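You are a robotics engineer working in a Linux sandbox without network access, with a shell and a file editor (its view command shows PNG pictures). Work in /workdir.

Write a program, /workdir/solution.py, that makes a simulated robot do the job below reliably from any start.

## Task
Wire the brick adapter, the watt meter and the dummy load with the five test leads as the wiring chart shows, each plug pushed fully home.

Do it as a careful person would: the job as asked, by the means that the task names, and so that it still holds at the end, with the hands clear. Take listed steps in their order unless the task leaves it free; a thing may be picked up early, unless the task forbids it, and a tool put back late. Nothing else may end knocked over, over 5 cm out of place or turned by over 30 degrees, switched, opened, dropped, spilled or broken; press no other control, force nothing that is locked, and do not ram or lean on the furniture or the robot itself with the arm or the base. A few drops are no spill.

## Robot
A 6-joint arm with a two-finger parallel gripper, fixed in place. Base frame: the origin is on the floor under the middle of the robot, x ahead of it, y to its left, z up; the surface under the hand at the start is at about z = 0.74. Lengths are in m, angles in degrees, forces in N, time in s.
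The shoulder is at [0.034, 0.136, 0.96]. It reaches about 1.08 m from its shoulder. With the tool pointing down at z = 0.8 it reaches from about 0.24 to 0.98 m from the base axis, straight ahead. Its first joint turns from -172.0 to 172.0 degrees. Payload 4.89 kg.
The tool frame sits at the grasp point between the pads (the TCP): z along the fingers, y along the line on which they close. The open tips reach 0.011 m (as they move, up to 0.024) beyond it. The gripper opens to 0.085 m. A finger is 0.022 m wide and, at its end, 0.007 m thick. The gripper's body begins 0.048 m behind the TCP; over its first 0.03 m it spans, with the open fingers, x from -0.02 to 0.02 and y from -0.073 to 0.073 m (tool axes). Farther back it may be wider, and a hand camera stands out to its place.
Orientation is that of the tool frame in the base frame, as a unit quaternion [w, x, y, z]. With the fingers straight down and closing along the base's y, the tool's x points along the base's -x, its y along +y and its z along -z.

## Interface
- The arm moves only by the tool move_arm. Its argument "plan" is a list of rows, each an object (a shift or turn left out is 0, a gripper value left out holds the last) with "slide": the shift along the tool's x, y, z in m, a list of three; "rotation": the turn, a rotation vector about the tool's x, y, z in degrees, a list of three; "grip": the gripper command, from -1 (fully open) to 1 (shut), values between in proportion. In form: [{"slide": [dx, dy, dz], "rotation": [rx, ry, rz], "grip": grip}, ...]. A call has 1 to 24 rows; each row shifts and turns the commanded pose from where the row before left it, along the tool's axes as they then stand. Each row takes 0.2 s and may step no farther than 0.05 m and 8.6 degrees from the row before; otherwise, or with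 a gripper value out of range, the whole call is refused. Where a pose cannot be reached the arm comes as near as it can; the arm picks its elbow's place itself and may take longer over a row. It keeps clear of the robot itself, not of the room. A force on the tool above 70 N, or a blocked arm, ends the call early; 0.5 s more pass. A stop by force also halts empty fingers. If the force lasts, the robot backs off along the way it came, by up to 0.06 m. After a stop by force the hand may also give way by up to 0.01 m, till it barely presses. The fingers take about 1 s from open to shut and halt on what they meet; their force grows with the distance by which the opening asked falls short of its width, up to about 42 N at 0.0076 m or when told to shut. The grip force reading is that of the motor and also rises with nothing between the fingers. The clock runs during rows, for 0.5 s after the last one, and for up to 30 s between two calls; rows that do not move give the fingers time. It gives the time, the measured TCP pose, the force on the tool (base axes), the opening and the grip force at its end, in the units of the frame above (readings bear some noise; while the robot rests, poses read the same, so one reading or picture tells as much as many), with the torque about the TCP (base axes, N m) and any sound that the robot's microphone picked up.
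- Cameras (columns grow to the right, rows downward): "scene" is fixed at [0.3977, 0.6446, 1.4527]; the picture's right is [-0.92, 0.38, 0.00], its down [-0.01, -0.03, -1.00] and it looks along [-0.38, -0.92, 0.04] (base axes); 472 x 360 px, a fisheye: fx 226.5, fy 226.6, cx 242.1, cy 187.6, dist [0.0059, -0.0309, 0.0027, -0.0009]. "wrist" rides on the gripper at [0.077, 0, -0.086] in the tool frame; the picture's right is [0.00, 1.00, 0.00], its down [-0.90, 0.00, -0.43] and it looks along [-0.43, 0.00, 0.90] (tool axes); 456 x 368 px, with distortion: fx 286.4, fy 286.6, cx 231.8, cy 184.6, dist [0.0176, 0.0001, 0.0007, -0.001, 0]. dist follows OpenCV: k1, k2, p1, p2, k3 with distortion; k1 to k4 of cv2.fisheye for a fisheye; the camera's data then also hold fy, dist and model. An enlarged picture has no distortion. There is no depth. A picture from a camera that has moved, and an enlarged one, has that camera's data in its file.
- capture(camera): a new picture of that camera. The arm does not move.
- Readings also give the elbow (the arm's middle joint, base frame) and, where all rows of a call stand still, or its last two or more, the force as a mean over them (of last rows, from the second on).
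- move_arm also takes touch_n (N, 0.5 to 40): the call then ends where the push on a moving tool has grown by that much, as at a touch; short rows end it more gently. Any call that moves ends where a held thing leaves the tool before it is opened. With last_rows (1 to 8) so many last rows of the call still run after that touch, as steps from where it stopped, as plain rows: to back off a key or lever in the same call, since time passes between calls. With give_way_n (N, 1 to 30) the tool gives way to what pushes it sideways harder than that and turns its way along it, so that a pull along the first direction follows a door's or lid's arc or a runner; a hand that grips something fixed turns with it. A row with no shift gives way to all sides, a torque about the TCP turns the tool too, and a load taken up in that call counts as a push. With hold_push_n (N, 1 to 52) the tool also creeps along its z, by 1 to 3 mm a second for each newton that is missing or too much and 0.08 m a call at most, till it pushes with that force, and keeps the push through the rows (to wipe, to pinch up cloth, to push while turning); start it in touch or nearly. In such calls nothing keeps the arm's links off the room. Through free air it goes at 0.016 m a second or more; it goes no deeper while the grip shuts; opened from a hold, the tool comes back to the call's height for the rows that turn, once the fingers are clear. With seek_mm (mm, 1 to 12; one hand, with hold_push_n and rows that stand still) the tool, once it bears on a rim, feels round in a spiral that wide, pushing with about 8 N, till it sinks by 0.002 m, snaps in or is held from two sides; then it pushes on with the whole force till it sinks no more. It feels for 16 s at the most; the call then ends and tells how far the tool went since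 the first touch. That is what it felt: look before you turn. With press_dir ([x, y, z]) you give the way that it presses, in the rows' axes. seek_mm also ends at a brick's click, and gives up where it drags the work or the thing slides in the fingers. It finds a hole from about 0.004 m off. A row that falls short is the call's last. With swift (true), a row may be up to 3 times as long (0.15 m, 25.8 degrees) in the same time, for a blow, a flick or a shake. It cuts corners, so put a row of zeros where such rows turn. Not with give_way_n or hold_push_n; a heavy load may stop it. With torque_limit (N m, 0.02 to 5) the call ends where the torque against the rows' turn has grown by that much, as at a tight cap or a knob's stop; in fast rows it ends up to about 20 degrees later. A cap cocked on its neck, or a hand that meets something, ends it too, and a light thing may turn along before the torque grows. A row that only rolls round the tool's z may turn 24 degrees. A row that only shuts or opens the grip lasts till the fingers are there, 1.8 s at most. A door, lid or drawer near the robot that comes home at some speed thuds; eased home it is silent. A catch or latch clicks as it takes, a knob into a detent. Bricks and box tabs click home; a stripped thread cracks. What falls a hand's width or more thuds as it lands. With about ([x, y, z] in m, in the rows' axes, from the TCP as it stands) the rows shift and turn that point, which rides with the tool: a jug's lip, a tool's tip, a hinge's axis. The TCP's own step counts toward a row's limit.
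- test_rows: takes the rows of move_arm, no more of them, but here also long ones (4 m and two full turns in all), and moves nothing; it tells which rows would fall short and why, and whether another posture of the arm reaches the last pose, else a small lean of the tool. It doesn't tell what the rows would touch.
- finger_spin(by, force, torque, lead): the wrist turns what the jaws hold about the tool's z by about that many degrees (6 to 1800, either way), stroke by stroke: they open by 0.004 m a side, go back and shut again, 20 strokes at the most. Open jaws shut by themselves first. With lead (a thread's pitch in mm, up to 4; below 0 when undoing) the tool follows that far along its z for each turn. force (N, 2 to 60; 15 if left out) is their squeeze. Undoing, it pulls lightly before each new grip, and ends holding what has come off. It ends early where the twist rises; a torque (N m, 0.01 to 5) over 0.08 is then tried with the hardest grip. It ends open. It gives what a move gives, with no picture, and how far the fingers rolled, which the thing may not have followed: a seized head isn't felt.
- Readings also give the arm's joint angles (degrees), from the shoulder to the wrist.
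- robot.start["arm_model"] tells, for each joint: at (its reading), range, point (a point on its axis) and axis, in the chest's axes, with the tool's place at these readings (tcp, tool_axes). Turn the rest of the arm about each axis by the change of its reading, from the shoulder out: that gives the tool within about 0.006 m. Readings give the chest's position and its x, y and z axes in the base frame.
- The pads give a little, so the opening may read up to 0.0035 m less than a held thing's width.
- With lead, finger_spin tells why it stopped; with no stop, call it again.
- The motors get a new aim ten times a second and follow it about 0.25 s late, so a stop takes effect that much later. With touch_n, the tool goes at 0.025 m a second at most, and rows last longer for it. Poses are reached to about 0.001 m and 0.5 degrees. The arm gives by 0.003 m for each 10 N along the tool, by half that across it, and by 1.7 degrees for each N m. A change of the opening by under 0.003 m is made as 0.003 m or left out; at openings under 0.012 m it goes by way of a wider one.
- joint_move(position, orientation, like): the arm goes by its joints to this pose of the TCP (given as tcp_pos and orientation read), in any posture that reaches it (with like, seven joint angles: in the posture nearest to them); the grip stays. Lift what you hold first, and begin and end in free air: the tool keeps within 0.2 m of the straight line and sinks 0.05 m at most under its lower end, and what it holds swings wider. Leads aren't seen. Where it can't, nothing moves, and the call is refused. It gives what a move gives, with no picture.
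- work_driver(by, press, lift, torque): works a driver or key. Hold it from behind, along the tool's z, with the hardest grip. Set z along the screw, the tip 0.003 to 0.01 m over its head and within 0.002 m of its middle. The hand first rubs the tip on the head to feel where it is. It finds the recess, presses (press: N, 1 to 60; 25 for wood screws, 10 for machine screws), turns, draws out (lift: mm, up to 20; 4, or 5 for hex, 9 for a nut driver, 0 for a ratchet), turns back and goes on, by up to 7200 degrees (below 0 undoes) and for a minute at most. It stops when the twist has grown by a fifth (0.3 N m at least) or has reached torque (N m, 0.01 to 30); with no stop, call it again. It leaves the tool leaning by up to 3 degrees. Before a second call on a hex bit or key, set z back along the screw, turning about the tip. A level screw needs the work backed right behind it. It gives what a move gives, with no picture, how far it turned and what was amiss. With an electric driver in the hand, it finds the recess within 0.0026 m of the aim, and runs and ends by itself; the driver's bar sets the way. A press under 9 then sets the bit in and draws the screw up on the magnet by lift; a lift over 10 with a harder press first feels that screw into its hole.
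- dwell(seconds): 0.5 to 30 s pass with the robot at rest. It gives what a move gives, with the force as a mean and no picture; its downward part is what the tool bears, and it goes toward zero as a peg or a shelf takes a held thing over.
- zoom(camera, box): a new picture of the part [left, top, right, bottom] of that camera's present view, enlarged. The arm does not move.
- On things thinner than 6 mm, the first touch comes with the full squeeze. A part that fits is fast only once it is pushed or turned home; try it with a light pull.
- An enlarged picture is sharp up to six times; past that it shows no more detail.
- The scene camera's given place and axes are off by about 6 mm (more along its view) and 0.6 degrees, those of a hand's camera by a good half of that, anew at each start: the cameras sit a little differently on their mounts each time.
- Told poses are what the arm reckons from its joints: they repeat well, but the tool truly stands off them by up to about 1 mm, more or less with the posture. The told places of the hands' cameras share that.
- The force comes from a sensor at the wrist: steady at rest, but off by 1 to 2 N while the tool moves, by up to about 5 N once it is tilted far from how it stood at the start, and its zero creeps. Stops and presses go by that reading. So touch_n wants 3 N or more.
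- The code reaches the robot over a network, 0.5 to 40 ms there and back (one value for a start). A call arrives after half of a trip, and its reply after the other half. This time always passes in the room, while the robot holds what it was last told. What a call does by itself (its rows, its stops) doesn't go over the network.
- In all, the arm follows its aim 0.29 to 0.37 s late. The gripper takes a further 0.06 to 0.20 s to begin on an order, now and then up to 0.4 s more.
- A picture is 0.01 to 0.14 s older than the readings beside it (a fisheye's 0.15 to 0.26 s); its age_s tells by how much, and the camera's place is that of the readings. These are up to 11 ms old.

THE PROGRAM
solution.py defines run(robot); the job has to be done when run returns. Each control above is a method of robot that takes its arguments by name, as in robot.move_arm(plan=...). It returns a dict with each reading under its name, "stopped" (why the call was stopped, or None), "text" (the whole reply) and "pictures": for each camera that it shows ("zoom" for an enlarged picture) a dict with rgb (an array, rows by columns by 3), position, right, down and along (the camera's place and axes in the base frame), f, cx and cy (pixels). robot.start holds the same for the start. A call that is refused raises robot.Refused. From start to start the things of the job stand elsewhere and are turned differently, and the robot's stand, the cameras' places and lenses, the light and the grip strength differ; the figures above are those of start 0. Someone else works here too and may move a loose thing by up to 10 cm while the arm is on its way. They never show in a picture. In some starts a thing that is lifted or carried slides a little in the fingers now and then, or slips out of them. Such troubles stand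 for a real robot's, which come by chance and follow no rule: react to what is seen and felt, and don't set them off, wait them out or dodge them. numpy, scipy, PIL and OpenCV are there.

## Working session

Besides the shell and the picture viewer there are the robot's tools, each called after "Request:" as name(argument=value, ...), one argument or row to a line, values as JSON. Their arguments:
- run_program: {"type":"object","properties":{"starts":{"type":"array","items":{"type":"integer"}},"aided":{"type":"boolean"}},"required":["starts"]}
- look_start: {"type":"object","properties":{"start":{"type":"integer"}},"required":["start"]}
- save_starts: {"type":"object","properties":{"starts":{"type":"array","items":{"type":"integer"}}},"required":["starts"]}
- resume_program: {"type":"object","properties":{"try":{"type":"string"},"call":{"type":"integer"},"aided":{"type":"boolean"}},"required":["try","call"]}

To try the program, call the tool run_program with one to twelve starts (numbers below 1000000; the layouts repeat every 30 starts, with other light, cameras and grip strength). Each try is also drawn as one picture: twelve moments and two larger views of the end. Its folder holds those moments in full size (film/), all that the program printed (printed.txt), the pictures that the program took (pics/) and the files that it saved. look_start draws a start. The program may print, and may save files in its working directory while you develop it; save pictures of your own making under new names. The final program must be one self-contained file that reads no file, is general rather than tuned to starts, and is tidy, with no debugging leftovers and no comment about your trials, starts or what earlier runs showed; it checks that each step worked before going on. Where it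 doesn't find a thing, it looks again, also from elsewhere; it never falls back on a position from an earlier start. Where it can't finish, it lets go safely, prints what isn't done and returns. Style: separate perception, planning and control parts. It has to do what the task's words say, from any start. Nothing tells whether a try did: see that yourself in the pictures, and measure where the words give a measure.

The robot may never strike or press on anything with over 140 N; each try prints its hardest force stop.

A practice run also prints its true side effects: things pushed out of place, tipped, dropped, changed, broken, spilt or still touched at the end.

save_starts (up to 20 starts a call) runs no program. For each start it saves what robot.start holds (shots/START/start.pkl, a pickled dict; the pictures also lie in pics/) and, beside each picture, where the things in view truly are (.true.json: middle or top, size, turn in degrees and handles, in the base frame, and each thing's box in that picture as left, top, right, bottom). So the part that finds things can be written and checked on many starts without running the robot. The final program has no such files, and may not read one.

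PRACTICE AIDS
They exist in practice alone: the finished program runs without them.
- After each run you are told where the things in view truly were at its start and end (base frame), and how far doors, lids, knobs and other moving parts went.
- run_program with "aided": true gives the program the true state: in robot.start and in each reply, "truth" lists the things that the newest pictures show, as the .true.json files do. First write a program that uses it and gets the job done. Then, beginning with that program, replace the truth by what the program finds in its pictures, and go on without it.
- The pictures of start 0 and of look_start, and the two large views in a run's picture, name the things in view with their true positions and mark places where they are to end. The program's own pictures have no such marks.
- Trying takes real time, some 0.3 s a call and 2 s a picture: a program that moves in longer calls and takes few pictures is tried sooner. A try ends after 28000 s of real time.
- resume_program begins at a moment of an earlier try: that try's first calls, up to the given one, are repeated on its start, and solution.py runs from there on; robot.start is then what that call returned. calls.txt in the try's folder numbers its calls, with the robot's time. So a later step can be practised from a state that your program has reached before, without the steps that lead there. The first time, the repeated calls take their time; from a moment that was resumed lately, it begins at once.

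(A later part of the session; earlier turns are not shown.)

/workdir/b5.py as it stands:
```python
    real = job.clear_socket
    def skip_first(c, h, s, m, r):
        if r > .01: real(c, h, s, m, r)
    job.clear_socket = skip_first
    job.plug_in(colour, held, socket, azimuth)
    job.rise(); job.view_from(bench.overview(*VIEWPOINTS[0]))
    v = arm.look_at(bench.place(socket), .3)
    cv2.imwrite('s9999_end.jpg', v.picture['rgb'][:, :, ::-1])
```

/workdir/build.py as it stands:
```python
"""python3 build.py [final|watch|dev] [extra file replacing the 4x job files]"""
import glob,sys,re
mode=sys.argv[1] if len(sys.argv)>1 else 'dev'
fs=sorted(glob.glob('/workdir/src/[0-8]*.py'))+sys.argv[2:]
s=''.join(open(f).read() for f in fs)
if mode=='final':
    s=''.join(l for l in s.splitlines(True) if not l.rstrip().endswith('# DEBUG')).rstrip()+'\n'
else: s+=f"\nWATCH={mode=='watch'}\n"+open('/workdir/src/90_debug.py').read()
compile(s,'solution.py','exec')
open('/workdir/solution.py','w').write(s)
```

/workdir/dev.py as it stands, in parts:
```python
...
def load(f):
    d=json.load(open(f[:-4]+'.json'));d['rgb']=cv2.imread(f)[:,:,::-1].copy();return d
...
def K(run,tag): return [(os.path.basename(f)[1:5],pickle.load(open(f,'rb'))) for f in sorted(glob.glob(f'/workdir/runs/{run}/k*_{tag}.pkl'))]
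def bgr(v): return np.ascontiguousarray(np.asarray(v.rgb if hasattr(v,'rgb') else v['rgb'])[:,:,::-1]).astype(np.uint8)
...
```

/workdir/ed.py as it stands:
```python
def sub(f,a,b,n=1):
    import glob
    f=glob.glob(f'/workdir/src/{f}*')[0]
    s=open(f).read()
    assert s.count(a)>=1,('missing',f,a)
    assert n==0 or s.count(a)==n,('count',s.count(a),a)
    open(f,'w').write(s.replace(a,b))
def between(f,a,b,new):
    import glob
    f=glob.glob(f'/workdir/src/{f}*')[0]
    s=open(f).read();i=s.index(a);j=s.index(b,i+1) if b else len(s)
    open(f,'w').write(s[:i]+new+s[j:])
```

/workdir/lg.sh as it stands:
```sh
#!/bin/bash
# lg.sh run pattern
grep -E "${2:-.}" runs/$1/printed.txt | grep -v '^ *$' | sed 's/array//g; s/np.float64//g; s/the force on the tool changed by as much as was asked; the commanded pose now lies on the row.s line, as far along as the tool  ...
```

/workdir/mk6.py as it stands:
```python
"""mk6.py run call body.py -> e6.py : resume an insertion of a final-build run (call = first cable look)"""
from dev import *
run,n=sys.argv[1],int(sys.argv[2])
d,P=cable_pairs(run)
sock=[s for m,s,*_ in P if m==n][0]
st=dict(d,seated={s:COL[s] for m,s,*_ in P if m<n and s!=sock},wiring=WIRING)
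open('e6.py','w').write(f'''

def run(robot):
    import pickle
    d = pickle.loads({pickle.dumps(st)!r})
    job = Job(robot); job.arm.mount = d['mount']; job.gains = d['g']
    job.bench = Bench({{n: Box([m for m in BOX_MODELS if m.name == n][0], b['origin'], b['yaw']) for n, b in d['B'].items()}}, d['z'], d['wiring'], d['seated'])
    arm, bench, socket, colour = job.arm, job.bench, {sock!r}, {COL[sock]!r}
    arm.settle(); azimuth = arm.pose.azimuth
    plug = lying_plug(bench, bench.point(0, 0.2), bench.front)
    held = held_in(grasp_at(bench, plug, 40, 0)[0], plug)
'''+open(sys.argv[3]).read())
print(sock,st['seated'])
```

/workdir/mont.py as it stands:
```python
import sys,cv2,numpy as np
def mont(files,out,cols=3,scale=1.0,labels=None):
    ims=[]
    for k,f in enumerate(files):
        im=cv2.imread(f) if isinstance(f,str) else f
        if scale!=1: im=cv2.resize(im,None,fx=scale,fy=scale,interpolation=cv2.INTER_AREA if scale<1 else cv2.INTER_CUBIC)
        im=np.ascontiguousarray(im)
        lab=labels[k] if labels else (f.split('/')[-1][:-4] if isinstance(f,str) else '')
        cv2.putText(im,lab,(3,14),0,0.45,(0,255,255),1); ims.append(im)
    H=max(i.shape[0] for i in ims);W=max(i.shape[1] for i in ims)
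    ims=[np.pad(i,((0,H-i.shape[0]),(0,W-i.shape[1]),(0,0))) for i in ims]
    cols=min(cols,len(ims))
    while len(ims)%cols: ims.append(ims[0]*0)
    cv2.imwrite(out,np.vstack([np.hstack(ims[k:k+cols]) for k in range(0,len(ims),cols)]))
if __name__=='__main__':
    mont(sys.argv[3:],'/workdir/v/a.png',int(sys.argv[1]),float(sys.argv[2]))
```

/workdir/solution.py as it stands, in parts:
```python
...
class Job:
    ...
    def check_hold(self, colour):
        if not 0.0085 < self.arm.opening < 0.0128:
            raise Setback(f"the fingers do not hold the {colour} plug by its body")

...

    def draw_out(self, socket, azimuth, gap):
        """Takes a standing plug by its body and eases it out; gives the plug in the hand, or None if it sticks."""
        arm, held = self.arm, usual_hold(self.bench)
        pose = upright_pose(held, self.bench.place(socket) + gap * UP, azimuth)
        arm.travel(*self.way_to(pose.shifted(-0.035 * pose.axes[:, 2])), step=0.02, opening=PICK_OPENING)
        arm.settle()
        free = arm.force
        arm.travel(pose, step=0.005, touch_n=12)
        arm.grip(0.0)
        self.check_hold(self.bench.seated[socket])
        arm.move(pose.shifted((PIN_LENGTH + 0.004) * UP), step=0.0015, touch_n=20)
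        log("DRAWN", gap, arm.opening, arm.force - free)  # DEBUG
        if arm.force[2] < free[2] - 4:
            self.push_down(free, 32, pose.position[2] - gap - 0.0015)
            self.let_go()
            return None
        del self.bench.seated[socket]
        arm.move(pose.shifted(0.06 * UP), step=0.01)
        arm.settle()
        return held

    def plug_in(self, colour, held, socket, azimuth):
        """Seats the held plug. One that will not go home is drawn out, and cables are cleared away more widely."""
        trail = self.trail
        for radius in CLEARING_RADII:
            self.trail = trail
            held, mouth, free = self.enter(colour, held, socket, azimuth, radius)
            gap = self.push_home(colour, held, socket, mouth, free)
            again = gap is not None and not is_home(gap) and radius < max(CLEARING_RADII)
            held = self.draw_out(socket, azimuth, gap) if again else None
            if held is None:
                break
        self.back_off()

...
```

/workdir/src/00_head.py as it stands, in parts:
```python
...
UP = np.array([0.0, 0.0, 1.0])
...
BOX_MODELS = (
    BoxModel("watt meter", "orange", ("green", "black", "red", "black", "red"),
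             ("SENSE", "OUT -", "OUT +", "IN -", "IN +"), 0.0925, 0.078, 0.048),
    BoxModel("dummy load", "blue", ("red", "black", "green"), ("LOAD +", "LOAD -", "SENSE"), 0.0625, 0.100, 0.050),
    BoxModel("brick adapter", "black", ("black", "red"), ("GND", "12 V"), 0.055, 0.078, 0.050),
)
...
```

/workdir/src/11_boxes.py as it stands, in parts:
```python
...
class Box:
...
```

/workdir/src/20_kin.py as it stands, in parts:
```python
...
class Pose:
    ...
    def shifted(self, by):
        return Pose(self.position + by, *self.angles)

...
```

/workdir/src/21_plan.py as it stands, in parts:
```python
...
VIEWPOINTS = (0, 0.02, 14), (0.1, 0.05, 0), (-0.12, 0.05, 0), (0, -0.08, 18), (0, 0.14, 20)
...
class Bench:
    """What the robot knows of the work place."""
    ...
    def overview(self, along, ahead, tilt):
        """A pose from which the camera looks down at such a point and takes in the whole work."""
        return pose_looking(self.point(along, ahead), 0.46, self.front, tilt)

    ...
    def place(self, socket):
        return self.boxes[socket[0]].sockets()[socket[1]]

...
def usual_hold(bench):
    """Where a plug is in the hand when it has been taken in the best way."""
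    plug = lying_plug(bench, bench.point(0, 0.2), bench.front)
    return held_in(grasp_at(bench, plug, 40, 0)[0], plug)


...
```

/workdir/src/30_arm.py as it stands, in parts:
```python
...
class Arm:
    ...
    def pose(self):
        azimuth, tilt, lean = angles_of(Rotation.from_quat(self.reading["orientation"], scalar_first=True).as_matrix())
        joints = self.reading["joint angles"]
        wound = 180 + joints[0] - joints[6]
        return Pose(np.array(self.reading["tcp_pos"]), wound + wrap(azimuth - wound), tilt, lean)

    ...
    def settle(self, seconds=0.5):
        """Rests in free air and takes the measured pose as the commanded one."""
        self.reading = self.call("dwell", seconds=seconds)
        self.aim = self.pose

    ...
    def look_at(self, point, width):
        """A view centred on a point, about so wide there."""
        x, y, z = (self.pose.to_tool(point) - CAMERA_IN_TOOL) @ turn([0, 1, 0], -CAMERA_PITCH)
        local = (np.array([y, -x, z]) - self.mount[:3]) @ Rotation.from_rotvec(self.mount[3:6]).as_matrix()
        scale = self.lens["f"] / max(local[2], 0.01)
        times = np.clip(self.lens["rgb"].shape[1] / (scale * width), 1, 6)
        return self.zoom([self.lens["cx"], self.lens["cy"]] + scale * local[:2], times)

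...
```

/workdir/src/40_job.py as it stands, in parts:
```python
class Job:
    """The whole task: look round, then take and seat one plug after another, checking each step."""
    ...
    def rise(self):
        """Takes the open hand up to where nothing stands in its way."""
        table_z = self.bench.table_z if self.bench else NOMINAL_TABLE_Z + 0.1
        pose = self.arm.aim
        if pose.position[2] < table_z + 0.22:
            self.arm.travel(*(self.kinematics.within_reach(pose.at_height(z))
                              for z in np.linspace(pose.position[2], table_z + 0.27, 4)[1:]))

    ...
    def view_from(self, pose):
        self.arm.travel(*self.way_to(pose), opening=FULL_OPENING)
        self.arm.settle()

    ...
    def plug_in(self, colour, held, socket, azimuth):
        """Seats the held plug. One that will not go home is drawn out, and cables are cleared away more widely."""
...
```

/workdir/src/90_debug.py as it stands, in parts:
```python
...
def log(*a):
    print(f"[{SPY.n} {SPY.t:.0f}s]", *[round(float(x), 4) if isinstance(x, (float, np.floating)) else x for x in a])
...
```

Request:
resume_program(
  try="024_start142",
  call=644,
)

```text
start 142: the program crashed; ended at 693 s after 2 calls; force stops 2, the hardest at 85 N; side effects: none; picture: runs/028_start142/film.png
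truly, at the start (base frame, m): red test lead middle [0.768, 0.26, 0.743]; red banana plug middle [0.955, 0.26, 0.746], turned 90.0 degrees; red banana plug middle [0.581, 0.26, 0.746], turned 90.0 degrees; black test lead middle [0.744, 0.186, 0.743]; black banana plug middle [0.931, 0.184, 0.746], turned 89.0 degrees; black banana plug middle [0.557, 0.188, 0.746], turned 89.0 degrees; orange test lead middle [0.838, 0.342, 0.743]; orange banana plug middle [1.025, 0.35, 0.746], turned 92.0 degrees; orange banana plug middle [0.651, 0.334, 0.746], turned 92.0 degrees; blue test lead middle [0.799, 0.224, 0.743]; blue banana plug middle [0.986, 0.224, 0.746], turned 90.0 degrees; blue banana plug middle [0.612, 0.224, 0.746], turned 90.0 degrees; green test lead middle [0.725, 0.309, 0.743]; green banana plug middle [0.912, 0.301, 0.746], turned 88.0 degrees; green banana plug middle [0.539, 0.317, 0.746], turned 87.0 degrees; dummy load middle [0.597, 0.07, 0.765], turned -175.0 degrees
truly, at the end (base frame, m): orange test lead middle [0.838, 0.342, 0.743]; orange banana plug middle [0.651, 0.334, 0.746], turned 92.0 degrees; blue banana plug middle [0.612, 0.222, 0.746], turned 91.0 degrees; green test lead middle [0.527, 0.143, 0.768]; green banana plug middle [0.572, 0.306, 0.746], turned -39.0 degrees; green banana plug middle [0.602, 0.054, 0.796], turned -45.0 degrees; dummy load middle [0.597, 0.07, 0.765], turned -175.0 degrees; watt meter middle [0.783, 0.086, 0.764], turned -175.0 degrees
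                                                                                                                                                                                                                                                                                                                                                                                                                                                                                                                                                                                                                                                                                                                                                                                                                                                                                                                                                                                                                                                                                                                                                                                                                      
[2 693s] real 1.3308 cpu 0.6801
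Traceback (most recent call last):
  File "solution.py", line 2011, in run
    try: _run(SPY)
         ~~~~^^^^^
  File "solution.py", line 1965, in run
    job.plug_in(colour, held, socket, azimuth)
    ~~~~~~~~~~~^^^^^^^^^^^^^^^^^^^^^^^^^^^^^^^
  File "solution.py", line 1836, in plug_in
    held, mouth, free = self.enter(colour, held, socket, azimuth, radius)
                        ~~~~~~~~~~^^^^^^^^^^^^^^^^^^^^^^^^^^^^^^^^^^^^^^^
  File "solution.py", line 1721, in enter
    held, mouth = self.line_up(colour, held, socket, azimuth)
                  ~~~~~~~~~~~~^^^^^^^^^^^^^^^^^^^^^^^^^^^^^^^
  File "solution.py", line 1674, in line_up
    held, place = self.measure_held(colour, held), self.sight_socket(socket)
                  ~~~~~~~~~~~~~~~~~^^^^^^^^^^^^^^
  File "solution.py", line 1561, in measure_held
    self.check_hold(colour)
    ~~~~~~~~~~~~~~~^^^^^^^^
  File "solution.py", line 1583, in check_hold
    raise Setback(f"the fingers do not hold the {colour} plug by its body")
<run_path>.Setback: the fingers do not hold the orange plug by its body
```

```bash
cd /workdir && python3 mk6.py 020_start140 540 b5.py && python3 build.py watch e6.py && sed -n 532,542p runs/020_start140/calls.txt
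```

```text
('watt meter', 1) {('watt meter', 3): 'black', ('brick adapter', 0): 'black', ('watt meter', 4): 'red', ('brick adapter', 1): 'red', ('dummy load', 2): 'green', ('watt meter', 0): 'green', ('dummy load', 1): 'blue'}
532 595.9 s move_arm
533 600.1 s move_arm
534 601.1 s dwell
535 601.1 s zoom
536 601.2 s zoom
537 601.2 s zoom
538 602.9 s zoom
539 603.8 s move_arm
540 603.9 s zoom
541 605.6 s move_arm
542 605.6 s zoom
```

Request:
resume_program(
  try="020_start140",
  call=534,
)

```text
start 140: the program ran to its end; ended at 636 s after 35 calls; force stops 0; side effects: none; picture: runs/029_start140/film.png
truly, at the start (base frame, m): red test lead middle [0.836, 0.268, 0.743]; red banana plug middle [1.023, 0.268, 0.746], turned 90.0 degrees; red banana plug middle [0.65, 0.258, 0.746], turned 97.0 degrees; black test lead middle [0.708, 0.188, 0.743]; black banana plug middle [0.895, 0.186, 0.746], turned 89.0 degrees; black banana plug middle [0.521, 0.19, 0.746], turned 89.0 degrees; orange test lead middle [0.677, 0.339, 0.743]; orange banana plug middle [0.49, 0.347, 0.746], turned 88.0 degrees; blue test lead middle [0.796, 0.213, 0.743]; blue banana plug middle [0.983, 0.215, 0.746], turned 91.0 degrees; blue banana plug middle [0.609, 0.211, 0.746], turned 91.0 degrees; green test lead middle [0.651, 0.277, 0.743]; green banana plug middle [0.837, 0.293, 0.746], turned 95.0 degrees; green banana plug middle [0.465, 0.259, 0.746], turned 95.0 degrees; dummy load middle [0.544, 0.074, 0.765], turned 172.0 degrees; watt meter middle [0.732, 0.098, 0.764], turned -175.0 degrees
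truly, at the end (base frame, m): red test lead middle [0.825, 0.088, 0.856]; red banana plug middle [0.924, 0.087, 0.803], turned -110.0 degrees; red banana plug middle [0.8, 0.125, 0.801], turned 7.0 degrees; black test lead middle [0.831, 0.055, 0.866]; black banana plug middle [0.89, 0.086, 0.803], turned 69.0 degrees; black banana plug middle [0.765, 0.122, 0.801], turned 105.0 degrees; orange test lead middle [0.677, 0.339, 0.743]; orange banana plug middle [0.864, 0.332, 0.746], turned 88.0 degrees; orange banana plug middle [0.49, 0.347, 0.746], turned 88.0 degrees; blue test lead middle [0.65, 0.106, 0.824]; blue banana plug middle [0.695, 0.117, 0.801], turned 62.0 degrees; blue banana plug middle [0.548, 0.107, 0.803], turned 95.0 degrees; green test lead middle [0.65, 0.069, 0.88]; green banana plug middle [0.661, 0.114, 0.801], turned 107.0 degrees; green banana plug middle [0.583, 0.102, 0.803], turned 84.0 degrees; watt meter middle [0.732, 0.097, 0.764], turned -175.0 degrees
 feel [ 0.5  0.4 -3.7] [-0.7 -0.3  5.2]
[20 617s]   feel [ 0.   0.4 -4.7] [ 0.2 -0.6  7.2]
[20 617s] entered (-0.4, 0)
[20 617s]   push 10.8 [ 0.2 -0.6  7.2]
[21 618s]   push 7.4 [-2.1 -1.1  8.1]
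[22 619s]   push 6.7 [-1.1  0.9 13.1]
[23 620s]   push 5.8 [-2.4 -0.9 16.7]
[24 622s]    heard snap
[24 622s]   push 1.3 [-0.9  0.9 14.3]
[25 623s]   push 0.8 [-2.2 -1.2 21.5]
[26 624s]   push -0.7 [-3.4  0.  24. ]
[30 628s] GAP blue ('watt meter', 1) 0.0002 True None
                                                                                                                                                                                                                                                                                                                                                                                                                                                                                                                                                                                                                                                                                                                                                                                                                                                                                                                                                                                                                                                                                                                                                                                                                                                                                                                                                                                                                                                                                                                                                                                                                                                                                                                                                                                                                                                                                                                                                                                                                                                                                
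[35 636s] real 55.8743 cpu 4.3636
```

```bash
cd /workdir && cat > b5.py <<'E'
    real = job.clear_socket
    def skip_first(c, h, s, m, r):
        if r > .01: real(c, h, s, m, r)
    job.clear_socket = skip_first
    ph, gaps = job.push_home, []
    def fake(*a):
        gaps.append(ph(*a)); log('RESULT', gaps)
        return max(gaps[0] or 0, .0013) if len(gaps) == 1 else gaps[-1]
    job.push_home = fake
    job.plug_in(colour, held, socket, azimuth)
    job.rise(); job.view_from(bench.overview(*VIEWPOINTS[0]))
    v = arm.look_at(bench.place(socket), .3)
    cv2.imwrite('s9999_end.jpg', v.picture['rgb'][:, :, ::-1])
E
python3 mk6.py 019_start128 282 b5.py && python3 build.py watch e6.py && sed -n 274,284p runs/019_start128/calls.txt
```

```text
('watt meter', 1) {('watt meter', 0): 'green', ('dummy load', 2): 'green', ('dummy load', 1): 'blue'}
274 280.9 s move_arm
275 284.8 s move_arm
276 285.8 s dwell
277 285.8 s zoom
278 285.8 s zoom
279 285.8 s zoom
280 287.4 s zoom
281 288.3 s move_arm
282 288.3 s zoom
283 289.8 s move_arm
284 289.8 s zoom
```

Request:
resume_program(
  try="019_start128",
  call=276,
)

```text
start 128: the program ran to its end; ended at 354 s after 70 calls; force stops 0; side effects: none; picture: runs/030_start128/film.png
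truly, at the start (base frame, m): red test lead middle [0.772, 0.209, 0.743]; red banana plug middle [0.959, 0.21, 0.746], turned 90.0 degrees; red banana plug middle [0.585, 0.208, 0.746], turned 90.0 degrees; black test lead middle [0.747, 0.142, 0.743]; black banana plug middle [0.934, 0.141, 0.746], turned 90.0 degrees; black banana plug middle [0.56, 0.143, 0.746], turned 90.0 degrees; orange test lead middle [0.788, 0.305, 0.743]; orange banana plug middle [0.974, 0.29, 0.746], turned 85.0 degrees; orange banana plug middle [0.601, 0.321, 0.746], turned 85.0 degrees; blue test lead middle [0.792, 0.174, 0.743]; blue banana plug middle [0.979, 0.174, 0.746], turned 90.0 degrees; blue banana plug middle [0.605, 0.174, 0.746], turned 90.0 degrees; green test lead middle [0.749, 0.26, 0.743]; green banana plug middle [0.935, 0.25, 0.746], turned 87.0 degrees; green banana plug middle [0.562, 0.271, 0.746], turned 87.0 degrees; wiring chart middle [0.779, -0.182, 0.873], turned -178.0 degrees
truly, at the end (base frame, m): red test lead middle [0.765, 0.21, 0.743]; red banana plug middle [0.952, 0.209, 0.746], turned 90.0 degrees; red banana plug middle [0.578, 0.21, 0.746], turned 90.0 degrees; black test lead middle [0.747, 0.142, 0.743]; black banana plug middle [0.934, 0.141, 0.746], turned 90.0 degrees; black banana plug middle [0.56, 0.143, 0.746], turned 90.0 degrees; orange test lead middle [0.788, 0.305, 0.743]; orange banana plug middle [0.974, 0.29, 0.746], turned 85.0 degrees; orange banana plug middle [0.601, 0.321, 0.746], turned 85.0 degrees; blue test lead middle [0.702, 0.048, 0.843]; blue banana plug middle [0.745, 0.053, 0.801], turned 112.0 degrees; blue banana plug middle [0.59, 0.066, 0.803], turned 87.0 degrees; green test lead middle [0.712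, 0.05, 0.825]; green banana plug middle [0.625, 0.061, 0.803], turned 113.0 degrees; green banana plug middle [0.71, 0.054, 0.801], turned 80.0 degrees; watt meter middle [0.779, 0.03, 0.764], turned 179.0 degrees
0.7 -0.7  2.4]
[56 338s]   feel [ 0.  -0.4 -5.1] [-0.2 -1.   4.1]
[56 338s] entered (-0.4, 0)
[56 338s]   push 10.4 [-0.2 -1.   4.1]
[57 339s]   push 7.5 [-0.5 -1.1  4.3]
[58 340s]   push 6.1 [-0.9 -0.9  8.6]
[59 341s]    heard snap
[59 341s]   push 2.7 [1.6 0.4 7.7]
[60 342s]   push 0.9 [-1.  -1.1  9.8]
[61 343s]   push 0.8 [-0.2 -0.6 16.5]
[65 348s] GAP blue ('watt meter', 1) -0.0001 True None
[65 348s] RESULT [6.505213034913027e-19, -9.99999999999994e-05]
                                                                                                                                                                                                                                                                                                                                                                                                                                                                                                                                                                                                                                                                                                                                                                                                                                                                                                                                                                                                                                                                                                                                                                                                                                                                                                                                                                                                                                                                                                                                                                                                                                                                                                                                                                                          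                                                                                                                                                                                                                                                                                      
[70 354s] real 130.7717 cpu 11.7613
```

```bash
cd /workdir && ./lg.sh 030_start128 'cable|BRUSH|heard|held|GAP|SHOUL|DRAWN|ARCH|stop|RESULT' 150; python3 mont.py 3 1 runs/030_start128/s*.jpg; ./lg.sh 014_start12 'held|entered|GAP|SHOUL' | tail -22 | cut -c1-100; head -3 runs/016_start12/calls.txt; ls runs/014_start12/k05* runs/014_start12/k06* | head -20
```

```text
[5 287s] held [16.2 -1.37 48.12] [38.5 -0.9] 0.78 None
[11 292s] held [16.19 -1.4 48.05] [38.6 -0.9] 0.7 None
[22 304s] heard snap
[28 310s] GAP blue ('watt meter', 1) 0.0 True None
[28 310s] RESULT [6.505213034913027e-19]
[33 320s] heard pop
[33 320s] DRAWN 0.0013 0.0113 [-0.3 0.9 -0.2]
[38 322s] held [17.09 -0.02 49. ] [38.4 1. ] 0.82 None
[43 327s] cable ((0.4551306003704667), (0.0), np.float32(0.0), np.float32(0.0))
[50 331s] held [17.18 -0.12 49.51] [38.4 1. ] 0.69 None
[59 341s] heard snap
[65 348s] GAP blue ('watt meter', 1) -0.0001 True None
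[65 348s] RESULT [6.505213034913027e-19, -9.99999999999994e-05]
[544 599s] entered (-0.4, 0)
[555 611s] GAP orange ('watt meter', 2) 0.0 True ('err', ([-0.0004, 0.0013, 0.0004]), 59.0, 0)
[592 657s] held [16.29 0.64 50.17] [39.2 0.8] 0.81 ('err', ([-0.001 , 0.0009, 0.0011]), 74.0, 1)
[599 663s] held [16.21 0.42 50.44] [38.4 0.7] 0.79 ('err', ([-0.0002, 0.0004, 0.0013]), 74.0, 1)
[605 670s] entered (-0.4, 0)
[617 684s] GAP green ('watt meter', 0) 0.0033 True ('err', ([-0.0004, 0.0006, 0.0024]), 74.0, 2)
[621 691s] SHOULDER 0.0033 0.0064
[668 743s] held [16.22 0.76 50.83] [39.1 -1.2] 0.66 ('err', ([-0.0015, 0.0012, 0.0005]), 69.0, 1)
[675 748s] held [16.3 0.45 50.83] [38.6 -1.1] 0.76 ('err', ([-0.0011, 0.0012, 0.0005]), 69.0, 1)
[683 758s] entered (-0.4, 0)
[693 768s] GAP green ('dummy load', 2) -0.0008 True ('err', ([-0.0007, 0.0012, 0.0004]), 69.0, 1)
[707 781s] GAP red ('watt meter', 4) 0.0003 True ('err', ([-0.0004, 0.0011, 0.0004]), 87.0, 1)
[708 781s] GAP black ('watt meter', 3) 0.0 True ('err', ([-0.0009, 0.0022, 0.0004]), 104.0, 1)
[709 781s] GAP blue ('watt meter', 1) 0.0 True ('err', ([-0.0009, 0.0015, 0.0004]), 94.0, 0)
[710 781s] GAP orange ('watt meter', 2) None True ('err', ([-0.0004, 0.0013, 0.0004]), 59.0, 0)
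[711 781s] GAP green ('watt meter', 0) 0.0006 True ('err', ([-0.0004, 0.0006, 0.0034]), 67.0, 2)
[714 784s] GAP orange ('watt meter', 2) -0.0001 True ('err', ([-0.0004, 0.0013, 0.0004]), 59.0, 0)
[717 787s] GAP blue ('dummy load', 1) -0.0001 True ('err', ([-0.0007, 0.0009, 0.0004]), 26.0, 0)
[718 787s] GAP orange ('dummy load', 0) -0.0001 True ('err', ([-0.0007, 0.0016, 0.0004]), 103.0, 0)
[719 787s] GAP green ('dummy load', 2) 0.0002 True ('err', ([-0.0007, 0.0012, 0.0004]), 69.0, 1)
[722 790s] GAP red ('brick adapter', 1) 0.0001 True ('err', ([-0.0008, 0.0017, 0.0004]), 49.0, 0)
[723 790s] GAP black ('brick adapter', 0) -0.0008 True ('err', ([-0.0009, 0.0017, 0.0004]), 70.0, 0)
1 0.0 s capture
2 1.4 s move_arm
3 4.9 s move_arm
runs/014_start12/k0507_survey.pkl
runs/014_start12/k0513_stereo.pkl
runs/014_start12/k0530_hand.pkl
runs/014_start12/k0537_hand.pkl
runs/014_start12/k0555_seated.pkl
runs/014_start12/k0566_survey.pkl
runs/014_start12/k0572_stereo.pkl
runs/014_start12/k0592_hand.pkl
runs/014_start12/k0599_hand.pkl
runs/014_start12/k0617_seated.pkl
runs/014_start12/k0645_survey.pkl
runs/014_start12/k0651_stereo.pkl
runs/014_start12/k0668_hand.pkl
runs/014_start12/k0675_hand.pkl
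runs/014_start12/k0693_seated.pkl
```

View /workdir/v/a.png

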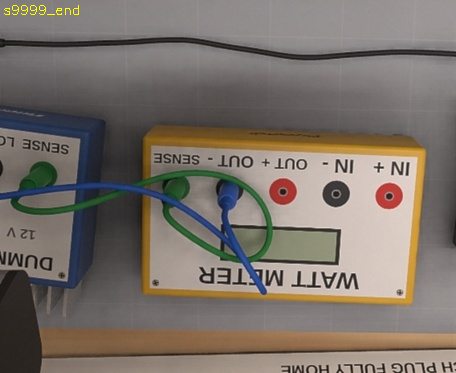

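```bash
cd /workdir && python3 - <<'E'
from dev import *
d=pickle.load(open('runs/014_start12/k0566_survey.pkl','rb'))
st={k:d[k] for k in ('mount','g','z','B','wiring','seated')}
open('e6.py','w').write(f'''

def run(robot):
    import pickle
    d = pickle.loads({pickle.dumps(st)!r})
    job = Job(robot); job.arm.mount = d['mount']; job.gains = d['g']
    job.bench = Bench({{n: Box([m for m in BOX_MODELS if m.name == n][0], b['origin'], b['yaw']) for n, b in d['B'].items()}}, d['z'], d['wiring'], d['seated'])
    arm, bench, socket, colour = job.arm, job.bench, ('watt meter', 0), 'green'
    arm.settle(); azimuth = arm.pose.azimuth
    held = usual_hold(bench)
    real = job.enter
    def first(c, h, s, a, r):
        return real(c, h, s, a, r) if r > .01 else (h, arm.pose.shifted(.005*UP), arm.force - [0, 0, 5])
    job.enter = first
    job.plug_in(colour, held, socket, azimuth)
    job.rise(); job.view_from(bench.overview(*VIEWPOINTS[0]))
    v = arm.look_at(bench.place(socket), .3)
    cv2.imwrite('s9999_end.jpg', v.picture['rgb'][:, :, ::-1])
''')
E
python3 build.py watch e6.py
```

```text
(no output)
```

Request:
resume_program(
  try="014_start12",
  call=605,
)

```text
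start 12: the program ran to its end; ended at 793 s after 100 calls; force stops 0; side effects: none; picture: runs/031_start12/film.png
truly, at the start (base frame, m): red test lead middle [0.692, 0.254, 0.743]; red banana plug middle [0.879, 0.27, 0.746], turned 95.0 degrees; red banana plug middle [0.506, 0.237, 0.746], turned 95.0 degrees; black test lead middle [0.819, 0.174, 0.743]; black banana plug middle [1.006, 0.166, 0.746], turned 87.0 degrees; black banana plug middle [0.632, 0.183, 0.746], turned 87.0 degrees; orange test lead middle [0.696, 0.341, 0.743]; orange banana plug middle [0.884, 0.339, 0.746], turned 89.0 degrees; orange banana plug middle [0.509, 0.343, 0.746], turned 90.0 degrees; blue test lead middle [0.813, 0.219, 0.743]; blue banana plug middle [1.0, 0.214, 0.746], turned 88.0 degrees; blue banana plug middle [0.626, 0.225, 0.746], turned 88.0 degrees; green test lead middle [0.783, 0.313, 0.743]; green banana plug middle [0.968, 0.292, 0.746], turned 83.0 degrees; green banana plug middle [0.597, 0.333, 0.746], turned 85.0 degrees; dummy load middle [0.601, 0.084, 0.765], turned -179.0 degrees
truly, at the end (base frame, m): red test lead middle [0.932, 0.041, 0.839]; red banana plug middle [0.993, 0.101, 0.803], turned 49.0 degrees; red banana plug middle [0.853, 0.084, 0.801], turned 85.0 degrees; black test lead middle [0.912, 0.057, 0.852]; black banana plug middle [0.958, 0.103, 0.803], turned 70.0 degrees; black banana plug middle [0.818, 0.091, 0.801], turned 105.0 degrees; orange test lead middle [0.68, 0.079, 0.874]; orange banana plug middle [0.784, 0.096, 0.801], turned 60.0 degrees; orange banana plug middle [0.565, 0.117, 0.803], turned 103.0 degrees; blue test lead middle [0.695, 0.085, 0.821]; blue banana plug middle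 [0.6, 0.117, 0.803], turned 26.0 degrees; blue banana plug middle [0.749, 0.102, 0.801], turned 96.0 degrees; green test lead middle [0.775, 0.164, 0.782]; green banana plug middle [0.739, 0.31, 0.746], turned 30.0 degrees; green banana plug middle [0.715, 0.108, 0.801], turned 70.0 degrees; watt meter middle [0.78, 0.074, 0.764], turned 170.0 degrees
feel [ 0.7 -1.  -3.6] [ 0.5 -1.9  2.2]
[85 775s]   feel [ 0.7 -0.9 -4.9] [-0.2 -1.   5.1]
[85 775s] entered (-0.4, 0)
[85 775s]   push 10.6 [-0.2 -1.   5.1]
[86 776s]   push 7.3 [ 0.2 -1.3  4.6]
[87 777s]   push 6.3 [-0.6 -1.6  9.1]
[88 778s]   push 5.3 [-1.1 -2.1 13.2]
[89 779s]    heard snap
[89 779s]   push 0.8 [0.3 0.4 9.5]
[90 780s]   push 0.7 [-4.3 -0.4 15.9]
[91 782s]   push 0.5 [-2.1  0.1 21.5]
[95 786s] GAP green ('watt meter', 0) -0.0007 True None
                                                                                                                                                                                                                                                                                                                                                                                                                                                                                                                                                                                                                                                                                                                                                                                                                                                                                                                                                                                                                                                                                                                                                                                                                                                                                                                                                                                                                                                                                                                                                                                                                                               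                                                                                                                                                                                                                                                                                                                                                                                                                                 
[100 793s] real 288.6264 cpu 14.4695
```

```bash
cd /workdir && ./lg.sh 031_start12 'cable|BRUSH|heard|held|GAP|SHOUL|DRAWN|ARCH|stop|RESULT' 150; python3 - <<'E'
from dev import *
mont([bgr(d['v']) for n,d in K('031_start12','seated')]+[cv2.imread('runs/031_start12/s9999_end.jpg')],'v/a.png',4,.8)
E
python3 build.py final; awk 'length>120' solution.py; grep -n PINCH_RADIUS solution.py; wc -l solution.py
```

```text
[8 678s] heard snap
[14 685s] GAP green ('watt meter', 0) 0.0027 True None
[18 692s] SHOULDER 0.003 0.0071
[31 708s] GAP green ('watt meter', 0) 0.0038 True None
[36 719s] heard pop
[36 719s] DRAWN 0.0038 0.0113 [-0.4 0. -0.6]
[41 721s] held [16.33 -0.05 48.16] [38.9 -0.2] 0.77 None
[46 726s] cable ((0.8033817745745182), (0.7783334106206894), np.float32(0.0), np.float32(139.99998))
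[52 735s] BRUSH [-38.8 32.1 1. ] [-0.8 1.1 0.9]
[54 739s] BRUSH [11.7 -9.6 0.7] [-1.5 1.6 1.4]
[59 743s] cable ((0.7634086161851883), (0.714061863720417), np.float32(8.0), np.float32(289.99997))
[64 752s] BRUSH [ 27.4 -74.4 1.4] [-2.4 2.7 1.8]
[66 757s] BRUSH [-4.3 14.5 0.9] [-0.7 0.7 1.5]
[71 761s] cable ((0.40167531557381153), (0.0), np.float32(0.0), np.float32(0.0))
[77 765s] held [15.91 -0.39 48.53] [39.2 -0.5] 0.72 None
[89 779s] heard snap
[95 786s] GAP green ('watt meter', 0) -0.0007 True None
1911 solution.py
```

View /workdir/v/a.png

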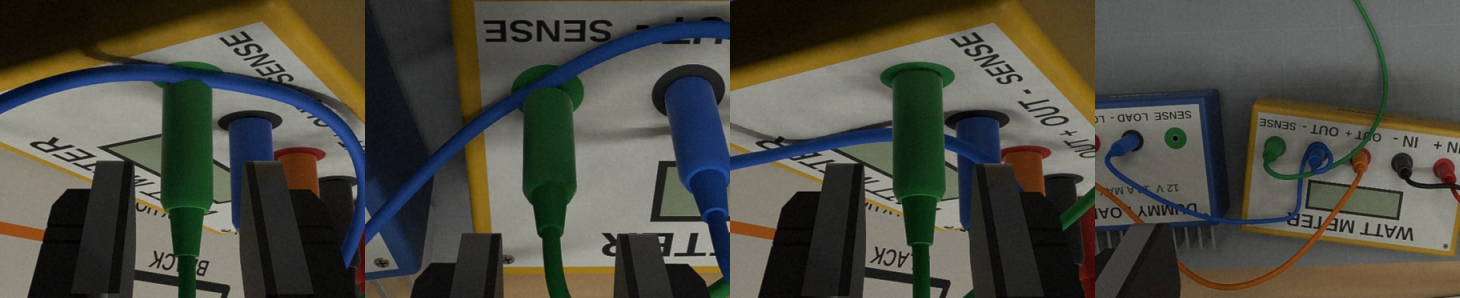

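```bash
cd /workdir && python3 - <<'E'
from ed import *
sub('40','def draw_out(self, socket, azimuth, gap):','def draw_out(self, colour, socket, azimuth, gap):')
sub('40','self.draw_out(socket, azimuth, gap)','self.draw_out(colour, socket, azimuth, gap)')
sub('40','self.check_hold(self.bench.seated[socket])','self.check_hold(colour)')
sub('40','''        del self.bench.seated[socket]
''','''        self.check_hold(colour)
        del self.bench.seated[socket]
''')
E
python3 build.py final; awk 'length>120' solution.py; grep -nE "DEBUG|truth|SPY|keep\(|log\(|open\(" solution.py | grep -v np.log; cp solution.py v/final_032.py
```

```text
(no output)
```

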